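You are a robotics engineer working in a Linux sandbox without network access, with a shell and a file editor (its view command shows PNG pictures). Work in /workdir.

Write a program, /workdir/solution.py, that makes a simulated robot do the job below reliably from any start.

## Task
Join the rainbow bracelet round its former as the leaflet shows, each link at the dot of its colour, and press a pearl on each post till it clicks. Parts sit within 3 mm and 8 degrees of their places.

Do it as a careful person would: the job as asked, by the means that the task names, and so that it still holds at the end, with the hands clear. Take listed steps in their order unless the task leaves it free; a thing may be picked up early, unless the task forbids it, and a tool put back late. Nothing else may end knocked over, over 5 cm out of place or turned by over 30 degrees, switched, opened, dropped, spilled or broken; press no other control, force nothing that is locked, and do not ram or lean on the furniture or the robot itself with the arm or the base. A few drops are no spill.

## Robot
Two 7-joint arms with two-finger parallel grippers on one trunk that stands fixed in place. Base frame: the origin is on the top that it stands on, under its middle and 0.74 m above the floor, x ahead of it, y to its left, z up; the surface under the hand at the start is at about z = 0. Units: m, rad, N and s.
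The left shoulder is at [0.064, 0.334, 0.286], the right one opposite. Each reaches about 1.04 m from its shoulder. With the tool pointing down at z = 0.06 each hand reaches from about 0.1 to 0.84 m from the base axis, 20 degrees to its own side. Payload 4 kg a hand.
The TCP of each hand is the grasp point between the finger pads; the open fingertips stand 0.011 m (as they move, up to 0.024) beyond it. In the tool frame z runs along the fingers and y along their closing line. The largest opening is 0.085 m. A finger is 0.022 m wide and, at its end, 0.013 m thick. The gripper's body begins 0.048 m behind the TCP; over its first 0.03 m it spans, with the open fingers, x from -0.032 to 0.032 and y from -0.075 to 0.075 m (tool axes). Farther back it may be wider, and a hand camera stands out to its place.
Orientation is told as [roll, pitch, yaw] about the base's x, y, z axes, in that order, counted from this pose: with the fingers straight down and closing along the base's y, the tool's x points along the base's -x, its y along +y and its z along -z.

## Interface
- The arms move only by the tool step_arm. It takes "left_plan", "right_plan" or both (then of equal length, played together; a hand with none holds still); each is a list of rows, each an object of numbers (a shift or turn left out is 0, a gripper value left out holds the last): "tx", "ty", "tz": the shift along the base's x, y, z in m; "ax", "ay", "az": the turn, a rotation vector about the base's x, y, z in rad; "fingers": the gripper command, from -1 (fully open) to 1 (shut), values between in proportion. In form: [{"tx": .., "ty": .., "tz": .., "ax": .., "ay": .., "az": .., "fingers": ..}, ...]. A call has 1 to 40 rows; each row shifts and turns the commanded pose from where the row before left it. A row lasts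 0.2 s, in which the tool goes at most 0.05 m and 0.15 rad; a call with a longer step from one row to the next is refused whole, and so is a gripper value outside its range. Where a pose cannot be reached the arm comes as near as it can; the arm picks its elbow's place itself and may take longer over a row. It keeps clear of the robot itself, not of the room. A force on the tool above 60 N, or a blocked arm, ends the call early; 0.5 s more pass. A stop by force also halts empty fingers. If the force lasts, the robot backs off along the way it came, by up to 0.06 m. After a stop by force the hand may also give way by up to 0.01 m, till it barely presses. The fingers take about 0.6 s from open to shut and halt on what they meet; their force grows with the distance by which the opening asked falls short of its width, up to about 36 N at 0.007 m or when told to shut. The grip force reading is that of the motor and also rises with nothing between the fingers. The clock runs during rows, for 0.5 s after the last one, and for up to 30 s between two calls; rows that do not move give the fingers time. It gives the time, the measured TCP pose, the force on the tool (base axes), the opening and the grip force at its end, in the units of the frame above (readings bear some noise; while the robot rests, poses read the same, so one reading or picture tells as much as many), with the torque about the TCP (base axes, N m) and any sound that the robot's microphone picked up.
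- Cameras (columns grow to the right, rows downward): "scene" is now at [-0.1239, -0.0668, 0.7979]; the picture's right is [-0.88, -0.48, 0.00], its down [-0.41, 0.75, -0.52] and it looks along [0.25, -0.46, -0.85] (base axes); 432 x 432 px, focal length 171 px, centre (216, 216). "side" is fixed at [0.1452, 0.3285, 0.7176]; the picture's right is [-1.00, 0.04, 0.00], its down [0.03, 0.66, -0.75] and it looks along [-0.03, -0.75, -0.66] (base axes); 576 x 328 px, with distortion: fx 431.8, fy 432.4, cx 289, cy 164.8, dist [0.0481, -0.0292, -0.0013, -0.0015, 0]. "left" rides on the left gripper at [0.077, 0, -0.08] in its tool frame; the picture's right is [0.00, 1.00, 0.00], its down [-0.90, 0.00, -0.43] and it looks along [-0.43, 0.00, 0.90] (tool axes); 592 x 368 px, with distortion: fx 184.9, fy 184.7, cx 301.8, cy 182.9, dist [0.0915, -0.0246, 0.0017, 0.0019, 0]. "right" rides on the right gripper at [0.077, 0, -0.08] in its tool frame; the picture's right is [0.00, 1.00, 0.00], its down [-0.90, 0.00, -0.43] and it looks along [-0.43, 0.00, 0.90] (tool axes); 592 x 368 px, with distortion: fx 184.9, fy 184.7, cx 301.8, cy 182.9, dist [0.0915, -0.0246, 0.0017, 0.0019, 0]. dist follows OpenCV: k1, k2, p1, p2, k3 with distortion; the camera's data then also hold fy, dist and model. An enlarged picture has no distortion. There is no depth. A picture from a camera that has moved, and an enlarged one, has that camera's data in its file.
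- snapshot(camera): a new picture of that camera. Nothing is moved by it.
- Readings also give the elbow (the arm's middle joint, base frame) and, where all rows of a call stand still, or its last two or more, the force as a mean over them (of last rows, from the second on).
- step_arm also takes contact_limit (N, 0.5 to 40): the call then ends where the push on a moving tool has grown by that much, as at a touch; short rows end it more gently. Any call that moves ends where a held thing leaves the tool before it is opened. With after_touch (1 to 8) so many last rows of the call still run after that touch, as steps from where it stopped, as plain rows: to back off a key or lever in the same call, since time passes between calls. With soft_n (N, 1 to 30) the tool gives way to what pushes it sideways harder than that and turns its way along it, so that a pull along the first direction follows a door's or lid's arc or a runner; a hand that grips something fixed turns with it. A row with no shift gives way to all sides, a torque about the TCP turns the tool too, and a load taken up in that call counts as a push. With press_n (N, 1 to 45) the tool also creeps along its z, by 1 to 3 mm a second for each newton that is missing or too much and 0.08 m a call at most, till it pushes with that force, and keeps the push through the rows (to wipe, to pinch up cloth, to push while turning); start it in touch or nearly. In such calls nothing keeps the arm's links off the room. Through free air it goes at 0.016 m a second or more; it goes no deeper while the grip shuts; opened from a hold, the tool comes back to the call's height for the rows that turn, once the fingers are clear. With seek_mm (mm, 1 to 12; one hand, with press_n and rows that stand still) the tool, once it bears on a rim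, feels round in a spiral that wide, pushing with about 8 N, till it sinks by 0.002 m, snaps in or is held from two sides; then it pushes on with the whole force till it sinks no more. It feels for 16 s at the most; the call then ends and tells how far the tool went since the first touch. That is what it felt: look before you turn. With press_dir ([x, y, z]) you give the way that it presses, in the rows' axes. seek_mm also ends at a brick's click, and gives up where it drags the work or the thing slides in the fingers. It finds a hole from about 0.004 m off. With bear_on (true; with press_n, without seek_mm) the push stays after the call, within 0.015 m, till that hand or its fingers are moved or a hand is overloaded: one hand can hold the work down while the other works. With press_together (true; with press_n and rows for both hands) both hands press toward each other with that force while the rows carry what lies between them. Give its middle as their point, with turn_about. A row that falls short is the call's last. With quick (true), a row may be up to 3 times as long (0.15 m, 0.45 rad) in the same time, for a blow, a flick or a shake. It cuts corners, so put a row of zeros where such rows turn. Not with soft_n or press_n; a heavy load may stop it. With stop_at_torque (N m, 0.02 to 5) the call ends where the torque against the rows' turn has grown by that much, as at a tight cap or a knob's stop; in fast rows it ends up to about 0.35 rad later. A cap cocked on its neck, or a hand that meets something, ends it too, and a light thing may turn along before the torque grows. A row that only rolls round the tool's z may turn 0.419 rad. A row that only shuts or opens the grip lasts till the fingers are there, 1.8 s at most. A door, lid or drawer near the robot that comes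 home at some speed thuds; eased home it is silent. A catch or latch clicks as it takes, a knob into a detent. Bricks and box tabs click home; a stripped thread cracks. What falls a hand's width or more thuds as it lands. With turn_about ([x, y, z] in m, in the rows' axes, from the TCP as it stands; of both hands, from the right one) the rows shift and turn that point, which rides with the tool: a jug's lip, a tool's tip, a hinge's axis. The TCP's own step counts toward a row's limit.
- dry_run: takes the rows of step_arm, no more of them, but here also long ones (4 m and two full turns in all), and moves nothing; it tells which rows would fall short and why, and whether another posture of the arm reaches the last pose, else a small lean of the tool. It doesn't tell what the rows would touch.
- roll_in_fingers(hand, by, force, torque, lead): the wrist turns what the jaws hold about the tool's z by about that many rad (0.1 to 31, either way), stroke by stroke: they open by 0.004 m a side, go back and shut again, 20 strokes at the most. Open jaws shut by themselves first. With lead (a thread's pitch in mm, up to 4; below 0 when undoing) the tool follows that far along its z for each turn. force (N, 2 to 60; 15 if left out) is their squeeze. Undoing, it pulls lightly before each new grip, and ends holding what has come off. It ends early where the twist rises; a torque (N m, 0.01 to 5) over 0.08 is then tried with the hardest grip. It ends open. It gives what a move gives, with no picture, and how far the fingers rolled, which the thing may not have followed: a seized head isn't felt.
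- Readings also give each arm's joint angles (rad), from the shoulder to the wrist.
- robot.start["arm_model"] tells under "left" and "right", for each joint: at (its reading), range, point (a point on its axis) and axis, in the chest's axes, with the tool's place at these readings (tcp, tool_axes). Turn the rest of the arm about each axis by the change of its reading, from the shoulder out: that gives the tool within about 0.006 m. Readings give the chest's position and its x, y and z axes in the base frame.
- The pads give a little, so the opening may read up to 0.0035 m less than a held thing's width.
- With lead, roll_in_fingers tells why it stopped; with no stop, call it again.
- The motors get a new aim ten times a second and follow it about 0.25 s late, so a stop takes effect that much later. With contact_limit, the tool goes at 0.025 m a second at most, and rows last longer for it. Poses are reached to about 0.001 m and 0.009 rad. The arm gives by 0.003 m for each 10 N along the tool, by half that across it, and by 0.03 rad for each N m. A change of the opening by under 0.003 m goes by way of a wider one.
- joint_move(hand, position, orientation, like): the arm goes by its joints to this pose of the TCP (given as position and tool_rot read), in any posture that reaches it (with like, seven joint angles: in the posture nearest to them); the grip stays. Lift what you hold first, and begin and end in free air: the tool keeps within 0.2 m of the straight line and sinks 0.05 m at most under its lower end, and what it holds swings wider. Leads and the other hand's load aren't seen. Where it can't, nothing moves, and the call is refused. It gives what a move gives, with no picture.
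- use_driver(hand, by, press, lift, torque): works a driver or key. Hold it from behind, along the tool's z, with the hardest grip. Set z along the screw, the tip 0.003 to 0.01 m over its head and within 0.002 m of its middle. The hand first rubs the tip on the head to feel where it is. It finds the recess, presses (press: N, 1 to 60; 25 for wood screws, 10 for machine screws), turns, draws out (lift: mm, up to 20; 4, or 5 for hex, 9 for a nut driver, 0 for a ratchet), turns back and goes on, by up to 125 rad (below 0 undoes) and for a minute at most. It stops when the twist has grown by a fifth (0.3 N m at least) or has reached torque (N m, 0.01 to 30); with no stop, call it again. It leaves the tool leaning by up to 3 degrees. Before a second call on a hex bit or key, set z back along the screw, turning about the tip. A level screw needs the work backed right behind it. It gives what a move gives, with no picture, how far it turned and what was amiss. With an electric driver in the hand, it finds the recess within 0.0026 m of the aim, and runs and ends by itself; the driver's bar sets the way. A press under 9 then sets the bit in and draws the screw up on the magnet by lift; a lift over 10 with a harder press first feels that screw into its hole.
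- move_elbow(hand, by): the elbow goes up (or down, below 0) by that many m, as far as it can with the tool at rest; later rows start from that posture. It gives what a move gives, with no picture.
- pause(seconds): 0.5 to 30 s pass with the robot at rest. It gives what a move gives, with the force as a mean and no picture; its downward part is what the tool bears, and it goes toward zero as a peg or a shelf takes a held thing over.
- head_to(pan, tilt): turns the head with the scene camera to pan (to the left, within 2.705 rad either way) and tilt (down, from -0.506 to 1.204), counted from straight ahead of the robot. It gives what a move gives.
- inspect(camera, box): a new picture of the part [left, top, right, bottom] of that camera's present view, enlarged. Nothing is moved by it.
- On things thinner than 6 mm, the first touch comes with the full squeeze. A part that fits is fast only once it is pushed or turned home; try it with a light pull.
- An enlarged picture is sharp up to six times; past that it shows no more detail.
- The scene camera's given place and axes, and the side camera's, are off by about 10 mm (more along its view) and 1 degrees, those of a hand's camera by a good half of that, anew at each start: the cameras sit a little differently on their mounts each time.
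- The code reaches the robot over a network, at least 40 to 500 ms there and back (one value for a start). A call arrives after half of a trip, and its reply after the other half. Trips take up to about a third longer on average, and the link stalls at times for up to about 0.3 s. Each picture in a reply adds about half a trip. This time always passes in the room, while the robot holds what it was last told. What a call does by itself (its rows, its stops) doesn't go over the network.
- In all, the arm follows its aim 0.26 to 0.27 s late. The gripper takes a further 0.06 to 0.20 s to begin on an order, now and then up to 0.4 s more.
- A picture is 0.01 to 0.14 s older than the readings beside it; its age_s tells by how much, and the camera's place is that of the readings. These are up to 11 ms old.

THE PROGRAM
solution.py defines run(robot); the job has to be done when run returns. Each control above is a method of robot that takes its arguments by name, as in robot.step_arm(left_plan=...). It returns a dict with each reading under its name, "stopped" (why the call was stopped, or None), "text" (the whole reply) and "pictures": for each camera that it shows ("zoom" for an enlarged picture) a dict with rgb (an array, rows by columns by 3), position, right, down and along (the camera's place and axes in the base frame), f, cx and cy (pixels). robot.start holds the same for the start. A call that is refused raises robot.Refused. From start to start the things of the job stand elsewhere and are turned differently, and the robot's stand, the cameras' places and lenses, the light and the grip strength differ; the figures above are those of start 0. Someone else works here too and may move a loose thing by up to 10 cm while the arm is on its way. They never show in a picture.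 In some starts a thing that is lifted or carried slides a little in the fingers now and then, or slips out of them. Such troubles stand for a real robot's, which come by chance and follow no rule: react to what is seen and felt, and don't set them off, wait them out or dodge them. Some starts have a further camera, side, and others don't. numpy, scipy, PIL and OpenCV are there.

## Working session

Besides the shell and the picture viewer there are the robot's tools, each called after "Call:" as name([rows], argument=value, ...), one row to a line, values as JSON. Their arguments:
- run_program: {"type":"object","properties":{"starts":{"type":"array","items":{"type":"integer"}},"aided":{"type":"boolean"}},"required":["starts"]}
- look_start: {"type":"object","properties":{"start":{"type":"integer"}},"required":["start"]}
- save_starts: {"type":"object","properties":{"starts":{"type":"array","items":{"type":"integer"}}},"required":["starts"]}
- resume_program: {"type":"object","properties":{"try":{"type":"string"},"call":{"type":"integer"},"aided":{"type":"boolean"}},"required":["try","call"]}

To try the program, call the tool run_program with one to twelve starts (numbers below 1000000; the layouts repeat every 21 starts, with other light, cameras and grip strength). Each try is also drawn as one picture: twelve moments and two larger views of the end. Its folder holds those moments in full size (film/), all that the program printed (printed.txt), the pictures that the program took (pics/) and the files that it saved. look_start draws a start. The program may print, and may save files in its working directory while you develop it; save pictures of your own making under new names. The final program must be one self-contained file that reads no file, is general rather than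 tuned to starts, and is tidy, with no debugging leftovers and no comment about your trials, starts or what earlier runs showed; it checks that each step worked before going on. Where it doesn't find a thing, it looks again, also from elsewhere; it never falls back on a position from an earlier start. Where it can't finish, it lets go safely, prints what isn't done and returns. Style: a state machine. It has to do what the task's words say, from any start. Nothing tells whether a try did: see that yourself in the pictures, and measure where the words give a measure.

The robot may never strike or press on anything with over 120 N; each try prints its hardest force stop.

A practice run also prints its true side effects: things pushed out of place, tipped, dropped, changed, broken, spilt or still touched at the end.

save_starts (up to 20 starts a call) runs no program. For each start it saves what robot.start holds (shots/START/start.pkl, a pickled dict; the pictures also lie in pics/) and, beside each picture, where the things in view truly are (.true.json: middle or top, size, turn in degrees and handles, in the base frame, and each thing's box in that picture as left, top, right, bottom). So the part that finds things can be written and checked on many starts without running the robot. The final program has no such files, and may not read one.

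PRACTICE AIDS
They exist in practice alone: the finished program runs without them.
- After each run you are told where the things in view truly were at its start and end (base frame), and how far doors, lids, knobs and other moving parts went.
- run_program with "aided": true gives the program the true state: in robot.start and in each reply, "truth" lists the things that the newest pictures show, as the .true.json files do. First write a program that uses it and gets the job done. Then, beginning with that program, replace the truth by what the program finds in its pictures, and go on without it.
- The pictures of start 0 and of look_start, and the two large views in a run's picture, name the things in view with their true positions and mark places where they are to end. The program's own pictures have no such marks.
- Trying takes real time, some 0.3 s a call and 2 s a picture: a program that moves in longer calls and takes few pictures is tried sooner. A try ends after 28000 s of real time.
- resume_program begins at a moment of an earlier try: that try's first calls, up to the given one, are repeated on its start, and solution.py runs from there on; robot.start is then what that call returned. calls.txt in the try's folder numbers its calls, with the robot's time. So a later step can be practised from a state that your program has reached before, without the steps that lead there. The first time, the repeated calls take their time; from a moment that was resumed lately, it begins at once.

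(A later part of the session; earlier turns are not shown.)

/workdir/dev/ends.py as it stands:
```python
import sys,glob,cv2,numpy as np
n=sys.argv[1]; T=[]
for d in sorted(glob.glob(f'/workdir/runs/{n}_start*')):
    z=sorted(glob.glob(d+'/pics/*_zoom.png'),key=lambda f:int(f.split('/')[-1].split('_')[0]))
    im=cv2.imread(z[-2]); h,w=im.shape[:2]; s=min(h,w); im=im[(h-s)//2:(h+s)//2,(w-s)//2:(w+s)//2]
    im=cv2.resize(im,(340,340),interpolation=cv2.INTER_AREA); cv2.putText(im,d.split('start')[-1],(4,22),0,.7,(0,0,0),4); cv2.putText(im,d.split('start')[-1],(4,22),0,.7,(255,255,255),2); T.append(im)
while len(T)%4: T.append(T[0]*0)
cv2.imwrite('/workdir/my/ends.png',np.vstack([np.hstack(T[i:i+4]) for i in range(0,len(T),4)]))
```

Call:
run_program(starts=[143592,915210,515137,729241,578104,30268,889208,376679,970221,361443,701350,847272])

```text
start 143592: the program ran to its end; ended at 764 s after 367 calls; force stops 0; side effects: none; picture: runs/048_start143592/film.png
truly, at the start (base frame, m): bracelet link middle [0.202, -0.447, 0.011], turned -13.0 degrees; bracelet link middle [0.056, -0.174, 0.015], turned 62.0 degrees; bracelet link middle [0.007, -0.233, 0.011], turned -99.0 degrees; bracelet link middle [0.274, -0.378, 0.015], turned 88.0 degrees; bracelet link middle [0.35, -0.468, 0.011], turned 35.0 degrees; pearl cap middle [0.151, -0.101, 0.011], turned -44.0 degrees; pearl cap middle [0.187, -0.136, 0.011], turned -44.0 degrees; pearl cap middle [0.223, -0.17, 0.011], turned -44.0 degrees; pearl cap middle [0.259, -0.205, 0.011], turned -44.0 degrees; pearl cap middle [0.295, -0.24, 0.011], turned -44.0 degrees; pearl cap middle [0.33, -0.275, 0.011], turned -44.0 degrees; rainbow bracelet leaflet middle [0.363, -0.025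, 0.133], turned -30.0 degrees; felt pearl pad middle [0.241, -0.188, 0.003], turned -44.0 degrees; starter link middle [0.179, -0.245, 0.027], turned 45.0 degrees
truly, at the end (base frame, m): bracelet link middle [0.188, -0.278, 0.023], turned -14.0 degrees; bracelet link middle [0.164, -0.301, 0.027], turned -76.0 degrees; bracelet link middle [0.132, -0.292, 0.023], turned -134.0 degrees; bracelet link middle [0.123, -0.26, 0.027], turned 164.0 degrees; bracelet link middle [0.147, -0.236, 0.023], turned 105.0 degrees; pearl cap middle [0.165, -0.234, 0.039], turned 1.0 degrees; pearl cap middle [0.13, -0.243, 0.039], turned 31.0 degrees; pearl cap middle [0.121, -0.278, 0.039], turned 30.0 degrees; pearl cap middle [0.146, -0.303, 0.039], turned 0.0 degrees; pearl cap middle [0.181, -0.294, 0.039], turned 1.0 degrees; pearl cap middle [0.19, -0.26, 0.039], turned -3.0 degrees; starter link middle [0.179, -0.245, 0.027], turned 44.0 degrees; felt pearl pad middle [0.241, -0.188, 0.003], turned -44.0 degrees; rainbow bracelet leaflet middle [0.363, -0.025, 0.133], turned -30.0 degrees
pick: the part has slipped from its grip
set_down: the part has slipped from its grip
The bracelet is finished.

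start 915210: the program ran to its end; ended at 932 s after 419 calls; force stops 0; side effects: none; picture: runs/048_start915210/film.png
truly, at the start (base frame, m): bracelet link middle [0.186, -0.393, 0.011], turned 22.0 degrees; bracelet link middle [0.054, -0.179, 0.015], turned 35.0 degrees; bracelet link middle [0.005, -0.203, 0.011], turned -92.0 degrees; bracelet link middle [0.265, -0.343, 0.015], turned 59.0 degrees; bracelet link middle [0.395, -0.444, 0.011], turned 49.0 degrees; pearl cap middle [0.157, -0.111, 0.011], turned -45.0 degrees; pearl cap middle [0.192, -0.147, 0.011], turned -45.0 degrees; pearl cap middle [0.227, -0.182, 0.011], turned -45.0 degrees; pearl cap middle [0.262, -0.218, 0.011], turned -45.0 degrees; pearl cap middle [0.297, -0.253, 0.011], turned -45.0 degrees; pearl cap middle [0.332, -0.289, 0.011], turned -45.0 degrees; rainbow bracelet leaflet middle [0.443, -0.106, 0.133], turned -55.0 degrees; felt pearl pad middle [0.244, -0.2, 0.003], turned -45.0 degrees
truly, at the end (base frame, m): bracelet link middle [0.188, -0.277, 0.023], turned -15.0 degrees; bracelet link middle [0.164, -0.301, 0.027], turned -74.0 degrees; bracelet link middle [0.132, -0.292, 0.023], turned -136.0 degrees; bracelet link middle [0.123, -0.26, 0.027], turned 165.0 degrees; bracelet link middle [0.146, -0.236, 0.023], turned 104.0 degrees; pearl cap middle [0.165, -0.234, 0.039], turned -63.0 degrees; pearl cap middle [0.121, -0.278, 0.039], turned 29.0 degrees; pearl cap middle [0.13, -0.243, 0.039], turned 29.0 degrees; pearl cap middle [0.146, -0.304, 0.039], turned 32.0 degrees; pearl cap middle [0.181, -0.294, 0.039], turned 31.0 degrees; pearl cap middle [0.19, -0.259, 0.039], turned 0.0 degrees; starter link middle [0.179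, -0.245, 0.027], turned 45.0 degrees; felt pearl pad middle [0.244, -0.2, 0.003], turned -45.0 degrees; rainbow bracelet leaflet middle [0.443, -0.106, 0.133], turned -55.0 degrees
carry: the part has slipped from its grip
recover: stopped in row 1 (right hand): the held thing left the tool; the commanded pose is now the measured one
The bracelet is finished.

start 515137: the program ran to its end; ended at 517 s after 259 calls; force stops 0; side effects: none; picture: runs/048_start515137/film.png
truly, at the start (base frame, m): bracelet link middle [0.185, -0.427, 0.011], turned 55.0 degrees; bracelet link middle [0.085, -0.111, 0.015], turned 73.0 degrees; bracelet link middle [0.033, -0.195, 0.011], turned -141.0 degrees; bracelet link middle [0.253, -0.339, 0.015], turned 79.0 degrees; bracelet link middle [0.316, -0.373, 0.011], turned 65.0 degrees; pearl cap middle [0.216, -0.143, 0.011], turned -46.0 degrees; pearl cap middle [0.25, -0.179, 0.011], turned -46.0 degrees; pearl cap middle [0.285, -0.215, 0.011], turned -46.0 degrees; pearl cap middle [0.32, -0.251, 0.011], turned -46.0 degrees; pearl cap middle [0.355, -0.287, 0.011], turned -46.0 degrees; pearl cap middle [0.389, -0.323, 0.011], turned -46.0 degrees; rainbow bracelet leaflet middle [0.38, -0.023, 0.133], turned -44.0 degrees; felt pearl pad middle [0.303, -0.233, 0.003], turned -46.0 degrees; starter link middle [0.179, -0.245, 0.027], turned 45.0 degrees; masking tape roll middle [0.757, -0.233, 0.012], turned -45.0 degrees
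truly, at the end (base frame, m): bracelet link middle [0.188, -0.277, 0.023], turned -16.0 degrees; bracelet link middle [0.164, -0.301, 0.027], turned -75.0 degrees; bracelet link middle [0.132, -0.293, 0.023], turned -135.0 degrees; bracelet link middle [0.123, -0.26, 0.027], turned 166.0 degrees; bracelet link middle [0.147, -0.236, 0.023], turned 104.0 degrees; pearl cap middle [0.13, -0.243, 0.039], turned 1.0 degrees; pearl cap middle [0.121, -0.278, 0.039], turned 0.0 degrees; pearl cap middle [0.146, -0.303, 0.039], turned -31.0 degrees; pearl cap middle [0.181, -0.294, 0.039], turned -62.0 degrees; pearl cap middle [0.165, -0.234, 0.039], turned -89.0 degrees; pearl cap middle [0.191, -0.259, 0.039], turned -59.0 degrees; starter link middle [0.18, -0.245, 0.027], turned 46.0 degrees; felt pearl pad middle [0.303, -0.233, 0.003], turned -46.0 degrees; rainbow bracelet leaflet middle [0.38, -0.023, 0.133], turned -44.0 degrees
The bracelet is finished.

start 729241: the program ran to its end; ended at 786 s after 397 calls; force stops 0; side effects: none; picture: runs/048_start729241/film.png
truly, at the start (base frame, m): bracelet link middle [0.245, -0.377, 0.011], turned 32.0 degrees; bracelet link middle [0.072, -0.116, 0.015], turned 64.0 degrees; bracelet link middle [0.004, -0.224, 0.011], turned -159.0 degrees; bracelet link middle [0.352, -0.363, 0.015], turned 87.0 degrees; bracelet link middle [0.324, -0.458, 0.011], turned 25.0 degrees; pearl cap middle [0.162, -0.084, 0.011], turned -49.0 degrees; pearl cap middle [0.195, -0.121, 0.011], turned -49.0 degrees; pearl cap middle [0.228, -0.159, 0.011], turned -49.0 degrees; pearl cap middle [0.26, -0.197, 0.011], turned -49.0 degrees; pearl cap middle [0.293, -0.235, 0.011], turned -49.0 degrees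; pearl cap middle [0.325, -0.273, 0.011], turned -49.0 degrees; rainbow bracelet leaflet middle [0.445, -0.148, 0.133], turned -48.0 degrees; felt pearl pad middle [0.244, -0.178, 0.003], turned -49.0 degrees
truly, at the end (base frame, m): bracelet link middle [0.188, -0.277, 0.023], turned -16.0 degrees; bracelet link middle [0.164, -0.301, 0.027], turned -75.0 degrees; bracelet link middle [0.132, -0.292, 0.023], turned -136.0 degrees; bracelet link middle [0.123, -0.26, 0.027], turned 166.0 degrees; bracelet link middle [0.147, -0.236, 0.023], turned 104.0 degrees; pearl cap middle [0.19, -0.259, 0.039], turned -156.0 degrees; pearl cap middle [0.165, -0.234, 0.039], turned -34.0 degrees; pearl cap middle [0.121, -0.278, 0.039], turned -123.0 degrees; pearl cap middle [0.146, -0.303, 0.039], turned -6.0 degrees; pearl cap middle [0.13, -0.243, 0.039], turned 86.0 degrees; pearl cap middle [0.181, -0.294, 0.039], turned 28.0 degrees; starter link middle [0.179, -0.245, 0.027], turned 45.0 degrees; felt pearl pad middle [0.244, -0.178, 0.003], turned -49.0 degrees; rainbow bracelet leaflet middle [0.445, -0.148, 0.133], turned -48.0 degrees
The bracelet is finished.

start 578104: the program ran to its end; ended at 888 s after 468 calls; force stops 0; side effects: none; picture: runs/048_start578104/film.png
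truly, at the start (base frame, m): bracelet link middle [0.245, -0.377, 0.011], turned 32.0 degrees; bracelet link middle [0.072, -0.116, 0.015], turned 64.0 degrees; bracelet link middle [0.004, -0.224, 0.011], turned -159.0 degrees; bracelet link middle [0.352, -0.363, 0.015], turned 87.0 degrees; bracelet link middle [0.324, -0.458, 0.011], turned 25.0 degrees; pearl cap middle [0.162, -0.084, 0.011], turned -49.0 degrees; pearl cap middle [0.195, -0.121, 0.011], turned -49.0 degrees; pearl cap middle [0.228, -0.159, 0.011], turned -49.0 degrees; pearl cap middle [0.26, -0.197, 0.011], turned -49.0 degrees; pearl cap middle [0.293, -0.235, 0.011], turned -49.0 degrees; pearl cap middle [0.325, -0.273, 0.011], turned -49.0 degrees; rainbow bracelet leaflet middle [0.445, -0.148, 0.133], turned -48.0 degrees; felt pearl pad middle [0.244, -0.178, 0.003], turned -49.0 degrees
truly, at the end (base frame, m): bracelet link middle [0.188, -0.277, 0.023], turned -15.0 degrees; bracelet link middle [0.164, -0.301, 0.027], turned -76.0 degrees; bracelet link middle [0.132, -0.292, 0.023], turned -134.0 degrees; bracelet link middle [0.123, -0.26, 0.027], turned 166.0 degrees; bracelet link middle [0.147, -0.236, 0.023], turned 105.0 degrees; pearl cap middle [0.165, -0.234, 0.039], turned -158.0 degrees; pearl cap middle [0.13, -0.243, 0.039], turned 56.0 degrees; pearl cap middle [0.19, -0.26, 0.039], turned -115.0 degrees; pearl cap middle [0.146, -0.303, 0.039], turned -5.0 degrees; pearl cap middle [0.121, -0.278, 0.039], turned 26.0 degrees; pearl cap middle [0.181, -0.294, 0.039], turned 26.0 degrees; starter link middle [0.179, -0.245, 0.027], turned 45.0 degrees; felt pearl pad middle [0.244, -0.178, 0.003], turned -49.0 degrees; rainbow bracelet leaflet middle [0.445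, -0.148, 0.133], turned -48.0 degrees
carry: the part has slipped from its grip
recover: stopped in row 1 (right hand): the held thing left the tool; the commanded pose is now the measured one
carry: the part has slipped from its grip
recover: stopped in row 1 (right hand): the held thing left the tool; the commanded pose is now the measured one
The bracelet is finished.

start 30268: the program ran to its end; ended at 533 s after 256 calls; force stops 0; side effects: none; picture: runs/048_start30268/film.png
truly, at the start (base frame, m): bracelet link middle [0.185, -0.427, 0.011], turned 55.0 degrees; bracelet link middle [0.085, -0.111, 0.015], turned 73.0 degrees; bracelet link middle [0.033, -0.195, 0.011], turned -141.0 degrees; bracelet link middle [0.253, -0.339, 0.015], turned 79.0 degrees; bracelet link middle [0.316, -0.373, 0.011], turned 65.0 degrees; pearl cap middle [0.216, -0.143, 0.011], turned -46.0 degrees; pearl cap middle [0.25, -0.179, 0.011], turned -46.0 degrees; pearl cap middle [0.285, -0.215, 0.011], turned -46.0 degrees; pearl cap middle [0.32, -0.251, 0.011], turned -46.0 degrees; pearl cap middle [0.355, -0.287, 0.011], turned -46.0 degrees; pearl cap middle [0.389, -0.323, 0.011], turned -46.0 degrees; rainbow bracelet leaflet middle [0.38, -0.023, 0.133], turned -44.0 degrees; felt pearl pad middle [0.303, -0.233, 0.003], turned -46.0 degrees
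truly, at the end (base frame, m): bracelet link middle [0.188, -0.277, 0.023], turned -14.0 degrees; bracelet link middle [0.164, -0.301, 0.027], turned -75.0 degrees; bracelet link middle [0.132, -0.293, 0.023], turned -135.0 degrees; bracelet link middle [0.123, -0.26, 0.027], turned 166.0 degrees; bracelet link middle [0.147, -0.236, 0.023], turned 105.0 degrees; pearl cap middle [0.13, -0.243, 0.039], turned -1.0 degrees; pearl cap middle [0.121, -0.278, 0.039], turned -1.0 degrees; pearl cap middle [0.146, -0.304, 0.039], turned -31.0 degrees; pearl cap middle [0.181, -0.294, 0.039], turned -62.0 degrees; pearl cap middle [0.165, -0.234, 0.039], turned -91.0 degrees; pearl cap middle [0.19, -0.259, 0.039], turned -60.0 degrees; starter link middle [0.179, -0.245, 0.027], turned 45.0 degrees; felt pearl pad middle [0.303, -0.233, 0.003], turned -46.0 degrees; rainbow bracelet leaflet middle [0.38, -0.023, 0.133], turned -44.0 degrees
The bracelet is finished.

start 889208: the program ran to its end; ended at 712 s after 311 calls; force stops 0; side effects: none; picture: runs/048_start889208/film.png
truly, at the start (base frame, m): bracelet link middle [0.159, -0.392, 0.011], turned 13.0 degrees; bracelet link middle [0.015, -0.136, 0.015], turned 51.0 degrees; bracelet link middle [0.02, -0.219, 0.011], turned -134.0 degrees; bracelet link middle [0.334, -0.333, 0.015], turned 73.0 degrees; bracelet link middle [0.305, -0.415, 0.011], turned 87.0 degrees; pearl cap middle [0.204, -0.115, 0.011], turned -39.0 degrees; pearl cap middle [0.243, -0.147, 0.011], turned -39.0 degrees; pearl cap middle [0.282, -0.178, 0.011], turned -39.0 degrees; pearl cap middle [0.321, -0.21, 0.011], turned -39.0 degrees; pearl cap middle [0.359, -0.241, 0.011], turned -39.0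 degrees; pearl cap middle [0.398, -0.273, 0.011], turned -39.0 degrees; rainbow bracelet leaflet middle [0.324, 0.041, 0.133], turned -42.0 degrees; felt pearl pad middle [0.301, -0.194, 0.003], turned -39.0 degrees; starter link middle [0.179, -0.245, 0.027], turned 45.0 degrees; masking tape roll middle [0.757, -0.233, 0.012], turned -45.0 degrees
truly, at the end (base frame, m): bracelet link middle [0.188, -0.277, 0.023], turned -15.0 degrees; bracelet link middle [0.165, -0.301, 0.027], turned -75.0 degrees; bracelet link middle [0.132, -0.293, 0.023], turned -134.0 degrees; bracelet link middle [0.123, -0.26, 0.027], turned 165.0 degrees; bracelet link middle [0.147, -0.236, 0.023], turned 105.0 degrees; pearl cap middle [0.13, -0.243, 0.039], turned 35.0 degrees; pearl cap middle [0.121, -0.278, 0.039], turned 36.0 degrees; pearl cap middle [0.147, -0.304, 0.039], turned -25.0 degrees; pearl cap middle [0.181, -0.294, 0.039], turned -54.0 degrees; pearl cap middle [0.165, -0.234, 0.039], turned -83.0 degrees; pearl cap middle [0.191, -0.259, 0.039], turned -53.0 degrees; starter link middle [0.18, -0.245, 0.027], turned 45.0 degrees; felt pearl pad middle [0.301, -0.194, 0.003], turned -39.0 degrees; rainbow bracelet leaflet middle [0.324, 0.041, 0.133], turned -42.0 degrees
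The bracelet is finished.

start 376679: the program ran to its end; ended at 641 s after 346 calls; force stops 0; side effects: none; picture: runs/048_start376679/film.png
truly, at the start (base frame, m): bracelet link middle [0.223, -0.39, 0.011], turned 15.0 degrees; bracelet link middle [0.014, -0.135, 0.015], turned 44.0 degrees; bracelet link middle [0.042, -0.094, 0.011], turned -135.0 degrees; bracelet link middle [0.301, -0.371, 0.015], turned 55.0 degrees; bracelet link middle [0.417, -0.41, 0.011], turned 50.0 degrees; pearl cap middle [0.112, -0.084, 0.011], turned -37.0 degrees; pearl cap middle [0.152, -0.114, 0.011], turned -37.0 degrees; pearl cap middle [0.192, -0.144, 0.011], turned -37.0 degrees; pearl cap middle [0.232, -0.174, 0.011], turned -37.0 degrees; pearl cap middle [0.272, -0.204, 0.011], turned -37.0 degrees; pearl cap middle [0.312, -0.234, 0.011], turned -37.0 degrees; rainbow bracelet leaflet middle [0.408, -0.038, 0.133], turned -56.0 degrees
truly, at the end (base frame, m): bracelet link middle [0.188, -0.277, 0.023], turned -15.0 degrees; bracelet link middle [0.164, -0.301, 0.027], turned -76.0 degrees; bracelet link middle [0.132, -0.292, 0.023], turned -134.0 degrees; bracelet link middle [0.123, -0.26, 0.027], turned 164.0 degrees; bracelet link middle [0.147, -0.236, 0.023], turned 106.0 degrees; pearl cap middle [0.191, -0.259, 0.039], turned -23.0 degrees; pearl cap middle [0.13, -0.243, 0.039], turned -55.0 degrees; pearl cap middle [0.121, -0.278, 0.039], turned -83.0 degrees; pearl cap middle [0.146, -0.303, 0.039], turned 5.0 degrees; pearl cap middle [0.181, -0.294, 0.039], turned 7.0 degrees; pearl cap middle [0.165, -0.234, 0.039], turned 38.0 degrees; starter link middle [0.18, -0.245, 0.027], turned 45.0 degrees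; felt pearl pad middle [0.212, -0.159, 0.003], turned -37.0 degrees; rainbow bracelet leaflet middle [0.408, -0.038, 0.133], turned -56.0 degrees
The bracelet is finished.

start 970221: the program ran to its end; ended at 567 s after 318 calls; force stops 0; side effects: none; picture: runs/048_start970221/film.png
truly, at the start (base frame, m): bracelet link middle [0.158, -0.429, 0.011], turned 25.0 degrees; bracelet link middle [0.068, -0.135, 0.015], turned 50.0 degrees; bracelet link middle [0.0, -0.224, 0.011], turned -109.0 degrees; bracelet link middle [0.266, -0.351, 0.015], turned 58.0 degrees; bracelet link middle [0.217, -0.409, 0.011], turned 68.0 degrees; pearl cap middle [0.194, -0.153, 0.011], turned -47.0 degrees; pearl cap middle [0.228, -0.19, 0.011], turned -47.0 degrees; pearl cap middle [0.262, -0.227, 0.011], turned -47.0 degrees; pearl cap middle [0.296, -0.264, 0.011], turned -47.0 degrees; pearl cap middle [0.33, -0.3, 0.011], turned -47.0 degrees; rainbow bracelet leaflet middle [0.358, -0.017, 0.133], turned -28.0 degrees; felt pearl pad middle [0.245, -0.209, 0.003], turned -47.0 degrees
truly, at the end (base frame, m): bracelet link middle [0.188, -0.278, 0.023], turned -16.0 degrees; bracelet link middle [0.164, -0.301, 0.027], turned -75.0 degrees; bracelet link middle [0.132, -0.293, 0.023], turned -135.0 degrees; bracelet link middle [0.123, -0.26, 0.027], turned 165.0 degrees; bracelet link middle [0.147, -0.236, 0.023], turned 105.0 degrees; pearl cap middle [0.165, -0.234, 0.039], turned -32.0 degrees; pearl cap middle [0.13, -0.243, 0.039], turned -32.0 degrees; pearl cap middle [0.121, -0.278, 0.039], turned -3.0 degrees; pearl cap middle [0.146, -0.304, 0.039], turned -33.0 degrees; pearl cap middle [0.181, -0.295, 0.039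], turned -33.0 degrees; pearl cap middle [0.191, -0.26, 0.039], turned -61.0 degrees; starter link middle [0.18, -0.245, 0.027], turned 45.0 degrees; felt pearl pad middle [0.245, -0.209, 0.003], turned -47.0 degrees; rainbow bracelet leaflet middle [0.358, -0.017, 0.133], turned -28.0 degrees
The bracelet is finished.

start 361443: the program ran to its end; ended at 1072 s after 488 calls; force stops 0; side effects: none; picture: runs/048_start361443/film.png
truly, at the start (base frame, m): bracelet link middle [0.223, -0.488, 0.011], turned 50.0 degrees; bracelet link middle [0.116, -0.151, 0.015], turned 72.0 degrees; bracelet link middle [0.11, -0.214, 0.011], turned -135.0 degrees; bracelet link middle [0.101, -0.43, 0.015], turned 83.0 degrees; bracelet link middle [0.327, -0.564, 0.011], turned 64.0 degrees; pearl cap middle [0.246, -0.218, 0.011], turned -58.0 degrees; pearl cap middle [0.272, -0.26, 0.011], turned -58.0 degrees; pearl cap middle [0.299, -0.303, 0.011], turned -58.0 degrees; pearl cap middle [0.326, -0.345, 0.011], turned -58.0 degrees; pearl cap middle [0.352, -0.387, 0.011], turned -58.0 degrees; pearl cap middle [0.379, -0.43, 0.011], turned -58.0 degrees; rainbow bracelet leaflet middle [0.392, -0.08, 0.133], turned -40.0 degrees; felt pearl pad middle [0.312, -0.324, 0.003], turned -58.0 degrees; starter link middle [0.179, -0.316, 0.027], turned 45.0 degrees; masking tape roll middle [0.757, -0.304, 0.012], turned -45.0 degrees
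truly, at the end (base frame, m): bracelet link middle [0.188, -0.349, 0.023], turned -15.0 degrees; bracelet link middle [0.164, -0.372, 0.027], turned -75.0 degrees; bracelet link middle [0.132, -0.364, 0.023], turned -135.0 degrees; bracelet link middle [0.124, -0.331, 0.027], turned 165.0 degrees; bracelet link middle [0.147, -0.307, 0.023], turned 104.0 degrees; pearl cap middle [0.165, -0.305, 0.039], turned -44.0 degrees; pearl cap middle [0.146, -0.374, 0.039], turned -161.0 degrees; pearl cap middle [0.121, -0.349, 0.039], turned -69.0 degrees; pearl cap middle [0.191, -0.33, 0.039], turned -73.0 degrees; pearl cap middle [0.13, -0.314, 0.039], turned -162.0 degrees; pearl cap middle [0.181, -0.365, 0.039], turned -103.0 degrees; starter link middle [0.18, -0.316, 0.027], turned 45.0 degrees; felt pearl pad middle [0.312, -0.324, 0.003], turned -58.0 degrees; rainbow bracelet leaflet middle [0.392, -0.08, 0.133], turned -40.0 degrees
The bracelet is finished.

start 701350: the program ran to its end; ended at 599 s after 313 calls; force stops 0; side effects: none; picture: runs/048_start701350/film.png
truly, at the start (base frame, m): bracelet link middle [0.177, -0.437, 0.011], turned 47.0 degrees; bracelet link middle [0.054, -0.183, 0.015], turned 34.0 degrees; bracelet link middle [0.031, -0.106, 0.011], turned -102.0 degrees; bracelet link middle [0.314, -0.344, 0.015], turned 103.0 degrees; bracelet link middle [0.383, -0.454, 0.011], turned 76.0 degrees; pearl cap middle [0.082, -0.064, 0.011], turned -37.0 degrees; pearl cap middle [0.122, -0.094, 0.011], turned -37.0 degrees; pearl cap middle [0.162, -0.124, 0.011], turned -37.0 degrees; pearl cap middle [0.202, -0.154, 0.011], turned -37.0 degrees; pearl cap middle [0.242, -0.184, 0.011], turned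 -37.0 degrees; pearl cap middle [0.282, -0.214, 0.011], turned -37.0 degrees; rainbow bracelet leaflet middle [0.406, -0.028, 0.133], turned -48.0 degrees; starter link middle [0.179, -0.245, 0.027], turned 45.0 degrees
truly, at the end (base frame, m): bracelet link middle [0.188, -0.278, 0.023], turned -15.0 degrees; bracelet link middle [0.164, -0.301, 0.027], turned -76.0 degrees; bracelet link middle [0.132, -0.293, 0.023], turned -134.0 degrees; bracelet link middle [0.123, -0.26, 0.027], turned 165.0 degrees; bracelet link middle [0.147, -0.237, 0.023], turned 105.0 degrees; pearl cap middle [0.19, -0.26, 0.039], turned 8.0 degrees; pearl cap middle [0.165, -0.234, 0.039], turned -23.0 degrees; pearl cap middle [0.13, -0.244, 0.039], turned 9.0 degrees; pearl cap middle [0.121, -0.278, 0.039], turned 10.0 degrees; pearl cap middle [0.146, -0.303, 0.039], turned -22.0 degrees; pearl cap middle [0.181, -0.295, 0.039], turned -52.0 degrees; starter link middle [0.18, -0.245, 0.027], turned 45.0 degrees; felt pearl pad middle [0.182, -0.139, 0.003], turned -37.0 degrees; rainbow bracelet leaflet middle [0.406, -0.028, 0.133], turned -48.0 degrees
The bracelet is finished.

start 847272: the program ran to its end; ended at 478 s after 263 calls; force stops 0; side effects: none; picture: runs/048_start847272/film.png
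truly, at the start (base frame, m): bracelet link middle [0.314, -0.389, 0.011], turned 18.0 degrees; bracelet link middle [0.103, -0.157, 0.015], turned 50.0 degrees; bracelet link middle [0.039, -0.215, 0.011], turned -91.0 degrees; bracelet link middle [0.264, -0.3, 0.015], turned 33.0 degrees; bracelet link middle [0.221, -0.368, 0.011], turned 85.0 degrees; pearl cap middle [0.157, -0.083, 0.011], turned -50.0 degrees; pearl cap middle [0.189, -0.122, 0.011], turned -50.0 degrees; pearl cap middle [0.221, -0.16, 0.011], turned -50.0 degrees; pearl cap middle [0.253, -0.198, 0.011], turned -50.0 degrees; pearl cap middle [0.286, -0.236, 0.011], turned -50.0 degrees; pearl cap middle [0.318, -0.274, 0.011], turned -50.0 degrees; rainbow bracelet leaflet middle [0.319, 0.021, 0.133], turned -54.0 degrees; felt pearl pad middle [0.237, -0.179, 0.003], turned -50.0 degrees
truly, at the end (base frame, m): bracelet link middle [0.188, -0.278, 0.023], turned -15.0 degrees; bracelet link middle [0.164, -0.301, 0.027], turned -75.0 degrees; bracelet link middle [0.132, -0.293, 0.023], turned -135.0 degrees; bracelet link middle [0.123, -0.26, 0.027], turned 166.0 degrees; bracelet link middle [0.147, -0.236, 0.023], turned 105.0 degrees; pearl cap middle [0.19, -0.26, 0.039], turned -36.0 degrees; pearl cap middle [0.165, -0.234, 0.039], turned -65.0 degrees; pearl cap middle [0.13, -0.243, 0.039], turned -5.0 degrees; pearl cap middle [0.121, -0.278, 0.039], turned -124.0 degrees; pearl cap middle [0.146, -0.304, 0.039], turned -154.0 degrees; pearl cap middle [0.181, -0.295, 0.039], turned -96.0 degrees; starter link middle [0.179, -0.245, 0.027], turned 45.0 degrees; felt pearl pad middle [0.237, -0.179, 0.003], turned -50.0 degrees; rainbow bracelet leaflet middle [0.319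, 0.021, 0.133], turned -54.0 degrees
The bracelet is finished.
```

```bash
cd /workdir; python3 dev/ends.py 048; sed -n 86,233p dev/src/30_hand.py; head -5 runs/048_start578104/calls.txt
```

```text
class Hand:
    """One arm with its gripper and camera. Both hands share the dict of the latest readings."""

    def __init__(self, robot, side, readings):
        self.robot, self.side, self.readings = robot, side, readings
        self.arm = Arm(robot.start["arm_model"][side],
                       pose(readings["chest position"], np.array(readings["chest axes"]).T))
        self.lens = robot.start["pictures"][side]
        self.mount, self.cast, self.calibrated = np.zeros(6), np.zeros(2), False
        self.bias = np.zeros(3)
        self.camera_places = [apply(inverse(self.pose), self.lens["position"])]
        self.aim = self.pose
        self.grip_width = None
        self.clicked = self.settled = False

    def _read(self, name):
        return np.array(self.readings[f"{self.side}_{name}"], float)

    @property
    def pose(self):
        axes = Rotation.from_euler("xyz", self._read("tool_rot")).as_matrix() @ TOOL_DOWN
        return pose(self._read("position") + self.bias, axes)

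    @property
    def joints(self):
        return self._read("joint angles")

    @property
    def opening(self):
        return float(self._read("opening"))

    @property
    def camera_on_tool(self):
        return pose(np.mean(self.camera_places, 0), CAMERA_AXES)

    def _note(self, reply, settled=False):
        self.readings.update(reply)
        self.settled = settled
        self.clicked |= any(line.startswith("heard") and "snap" in line for line in reply["text"].splitlines())
        return reply["stopped"]

    def _step(self, rows, **options):
        return self._note(self.robot.step_arm(**{f"{self.side}_plan": rows}, **options))

    def _arrive(self, goal, stopped):
        """Keep track of the commanded pose, from which rows start, and make sure of the grip."""
        miss, spin = difference(goal, self.pose)
        arrived = not stopped and norm(miss) < 4 * MM and norm(spin) < 0.04
        self.aim = pose(goal[:3, 3] + 0.4 * miss, rotation(0.4 * spin) @ goal[:3, :3]) if arrived else self.pose
        if self.grip_width is not None and abs(self.opening - self.grip_width) > 3 * MM:
            raise Hindered("the part has slipped from its grip")
        return arrived

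    def _play(self, goals, length, **options):
        steps = [self.aim]
        for goal in goals:
            steps += interpolate(steps[-1], goal, length, 0.1)
        rows, stopped = [row_between(a, b) for a, b in zip(steps, steps[1:])] + [{}], None
        while rows and not stopped:
            stopped, rows = self._step(rows[:40], **options), rows[40:]
        return self._arrive(goals[-1], stopped), stopped

    def move(self, goals, length=15 * MM):
        """Go straight from pose to pose."""
        arrived, stopped = self._play(goals, length)
        if not arrived and not stopped:
            arrived, stopped = self._play(goals[-1:], length)
        if not arrived:
            raise Hindered(stopped or "the arm fell short")

    def rise(self, height):
        self.move([shift(z=height) @ self.aim])

    def feel(self, goals, force, length=4 * MM):
        """Go through poses till something pushes back that hard; tell whether the last was reached."""
        return self._play(goals, length, contact_limit=force)[0]

    def push_home(self):
        """Push the held pearl down till it clicks, harder if need be."""
        for force in (FIRM_PUSH, HARD_PUSH):
            if not self.clicked:
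                self.feel([shift(z=-force * MM) @ self.aim], force, 2 * MM)

    def bear_down(self):
        """Push down step by step on the pearl that is touched, harder if need be; tell whether it has clicked.

        Under the load the arm also yields to the side; each step makes up for that.
        """
        self.rest()
        start, idle = self.pose[:3, 3], self._read("ft_force")[2]
        for _ in range(16):
            before, self.aim = self.aim, shift(*0.8 * (start - self.pose[:3, 3])[:2], -1.8 * MM) @ self.aim
            if self._step([row_between(before, self.aim), {}, {}, {}]):
                self.aim = self.pose
                break
            push, sunk = self._read("ft_force")[2] - idle, start[2] - self.pose[2, 3]
            if push > (FIRM_PUSH if self.clicked else HARD_PUSH) or sunk > 5 * MM:
                break
        return self.clicked

    def swing(self, joints):
        """Go to a posture by the joints; tell whether the arm has ended in it. A way that is refused is halved."""
        goal = self.arm.forward(joints[None])[0][0]
        angles = Rotation.from_matrix(goal[:3, :3] @ TOOL_DOWN).as_euler("xyz")
        try:
            stopped = self._note(self.robot.joint_move(hand=self.side, position=(goal[:3, 3] - self.bias).tolist(),
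                                                       orientation=angles.tolist(), like=joints.tolist()))
        except self.robot.Refused:
            if np.abs(joints - self.joints).max() > 2 * LIKE_POSTURE:
                return self.swing((joints + self.joints) / 2) and self.swing(joints)
            self.move([goal], 15 * MM)
        else:
            if not self._arrive(goal, stopped):
                raise Hindered(stopped or "the arm fell short")
        return np.abs(joints - self.joints).max() < LIKE_POSTURE

    def rest(self, seconds=0.5):
        self._note(self.robot.pause(seconds=seconds), settled=True)

    def open(self, opening):
        self.grip_width = None
        self._step([{"fingers": float(np.clip(1 - 2 * opening / FULL_OPENING, -1, 1))}, {}, {}])

    def grip(self):
        self.open(0.0)
        self.grip_width, self.clicked = self.opening, False

    def look(self, point=None, span=0.0):
        """A picture; with a point, enlarged so that about span metres round it fit in its height."""
        if not self.settled:
            self.rest()
        if point is None:
            reply = self.robot.snapshot(camera=self.side)
        else:
            camera = self.pose @ self.camera_on_tool
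            plain = View(dict(self.lens, **dict(zip(("right", "down", "along", "position"), camera[:3].T))), self.mount)
            reply = self.robot.inspect(camera=self.side, box=plain.box_round(point, span))
        self._note(reply, settled=True)
        view = View(reply["pictures"][self.side if point is None else "zoom"], self.mount, self.cast)
        if not self.calibrated:
            self.camera_places.append(apply(inverse(self.pose), view.told[:3, 3] + self.bias))
        view.tool = view.told @ inverse(self.camera_on_tool)
        view.screens.append(hand_cover(view.tool, self.opening))
        # The pictures tell where things are, so the hand's pose is counted from its camera's.
        offset = view.tool[:3, 3] - self.pose[:3, 3]
        self.bias, self.aim = self.bias + offset, shift(*offset) @ self.aim
        return view
1 0.1 s snapshot
2 2.5 s joint_move
3 4.7 s joint_move
4 7.0 s joint_move
5 9.0 s joint_move
```

View /workdir/my/ends.png

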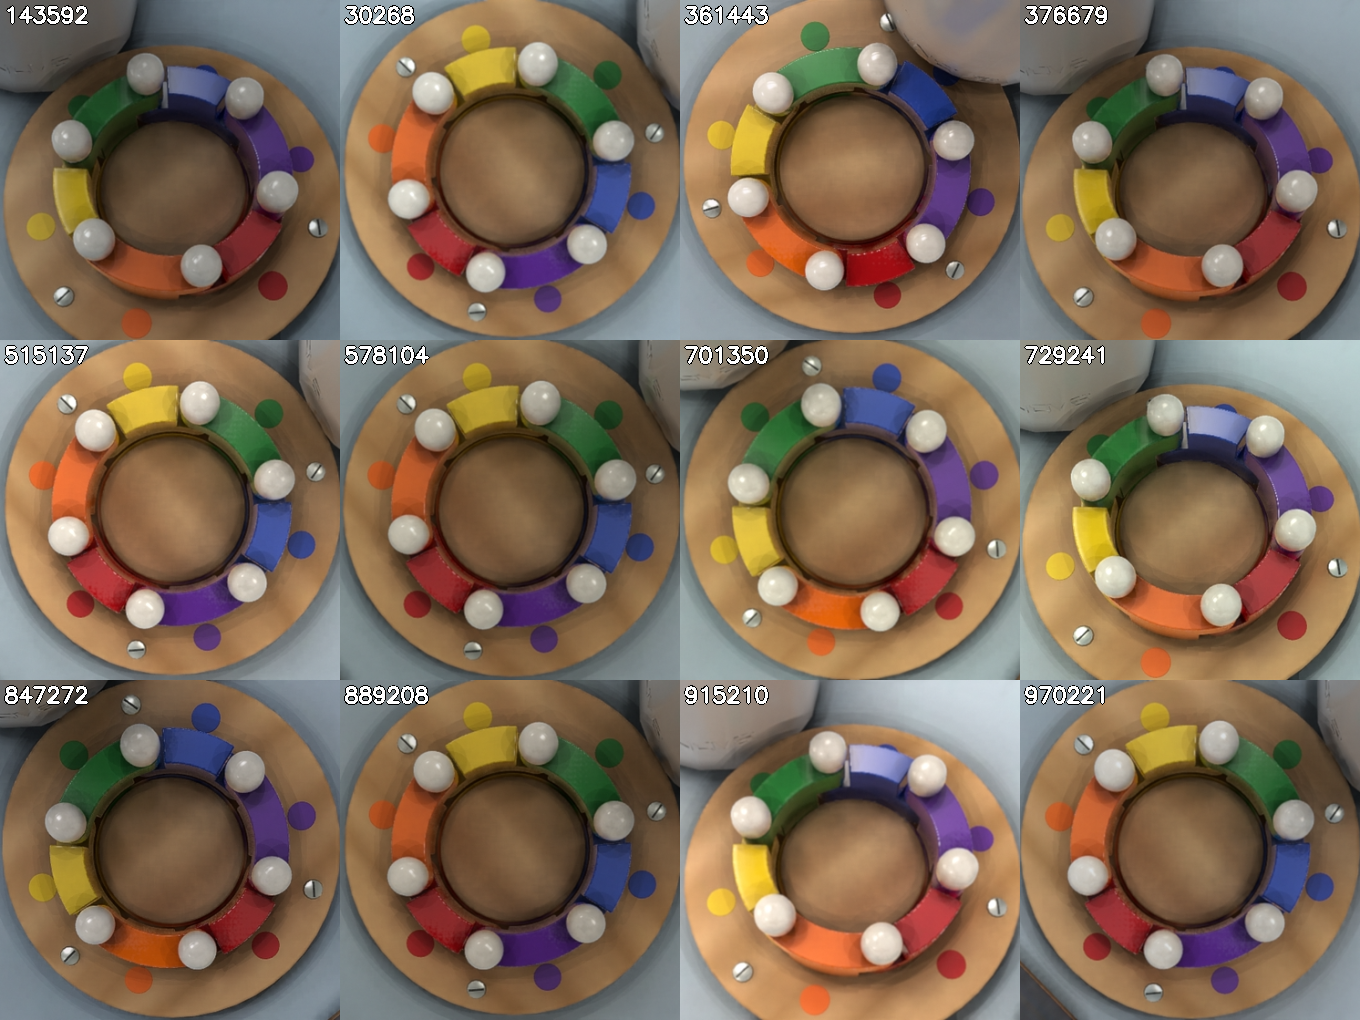

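```bash
cd /workdir; sed -n 1,16p solution.py; grep -n "#" solution.py | cut -c1-150; grep -niE "start [0-9]|run [0-9]|debug|todo|earlier run|layout" solution.py
```

```text
"""Builds the rainbow bracelet on its former and caps each post with a pearl.

The job is a state machine (class Job). One hand does the work, the other is parked. The hand's
camera is calibrated on the former's dots. Every part is located by fitting its shape to the
edges in enlarged pictures: before the pick, again in the fingers, and once more where it was put.
"""
import contextlib
import functools
import itertools
from collections import Counter, namedtuple

import cv2
import numpy as np
from scipy.optimize import least_squares
from scipy.spatial.transform import Rotation

21:# The kit. Seen from above, the colours run clockwise round the former.
39:# Colour: first hue, last hue (degrees), least saturation.
45:# ---------------------------------------------------------------- poses (4 x 4 matrices)
143:# ---------------------------------------------------------------- shapes of the parts
145:# A way to hold a part: the closing line, the point held, the width there, how far the fingers' lowest corner
146:# stays over the foot of the upright part (None: only for a part that has fallen over), how much less good it
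147:# is than the best grip, and by how many mm the fingers may be set aside and higher. Nips hold it with the very
148:# corner of the pads, where room is scarce: mm up from the point, in from the pad's side, and in from its tip.
314:# ---------------------------------------------------------------- pictures
336:        self.screens = []  # Tests of which points the hand and its load hide.
455:# How far from the model's edges (mm) the picture's edges are sought, round by round.
458:# How far a part may be from a first guess: three shifts in mm and three turns in degrees.
462:# The least scores of fits. Of a link: in the bracelet, looked at closely, seen in passing, and beyond doubt.
464:# Of a pearl: in the bracelet, looked at closely, and standing beyond doubt.
544:# ---------------------------------------------------------------- the former
600:    # Views from above hardly tell the former's height from the camera's; but the former stands on the table.
616:# ---------------------------------------------------------------- finding things on the table
805:# ---------------------------------------------------------------- the arm's kinematics
807:PARKED = (-2.2, 0.5, 0, 1.5, 0, 1.1)  # Swung back and outward; the last joint may stand as it likes.
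876:# ---------------------------------------------------------------- the hand
882:LIKE_POSTURE = 0.25  # By so much a joint may differ from what was planned.
1103:        # The pictures tell where things are, so the hand's pose is counted from its camera's.
1109:# ---------------------------------------------------------------- what stands on the table
1296:# ---------------------------------------------------------------- planning
1298:PLAY = 8 * MM  # By so much the fingers open wider than a part.
1306:# The fingers on a part: the grip, the tool's pose, the part's pose in the tool frame, the cost, and the posture.
1308:# Where a part goes, how far over that it is let go, what it costs, and whether that is its seat in the bracelet.
1310:# A way to move a part, with the posture over the goal.
1312:# A way for the shut fingers: from the tool's pose along a level stroke, with the posture over its beginning.
1331:                # The pad's lowest corner goes where the pad's width, at the level of the point, is centred on it.
1365:        self.shunned = []  # Working poses in which something went wrong.
1581:                # Fingertips that lean against the stroke would squeeze the part out the other way.
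1682:        # A load is carried low, so that it has not far to fall.
1697:# ---------------------------------------------------------------- looking
1892:            # Neither its turn nor its distance from the camera shows in its round outline.
1929:# ---------------------------------------------------------------- the job
1933:# Where a part is aimed on each further try to set it over its posts or pins: along the pads, and across them.
1950:        self.risked = None  # The working pose that the hand is bound for, to be shunned if that goes wrong.
1959:            except Exception as trouble:  # Whatever has gone wrong, the hand must not be left as it is.
2017:        # Fingers on a hole link's ends have to let go over its neighbours; it then slides down the posts.
2056:    # ---- states: getting ready
2095:    # ---- states: moving one part
2116:            del parts[1:]  # What has fallen on the former is in the way, and goes first.
2293:    # ---- states: checking and recovering
```

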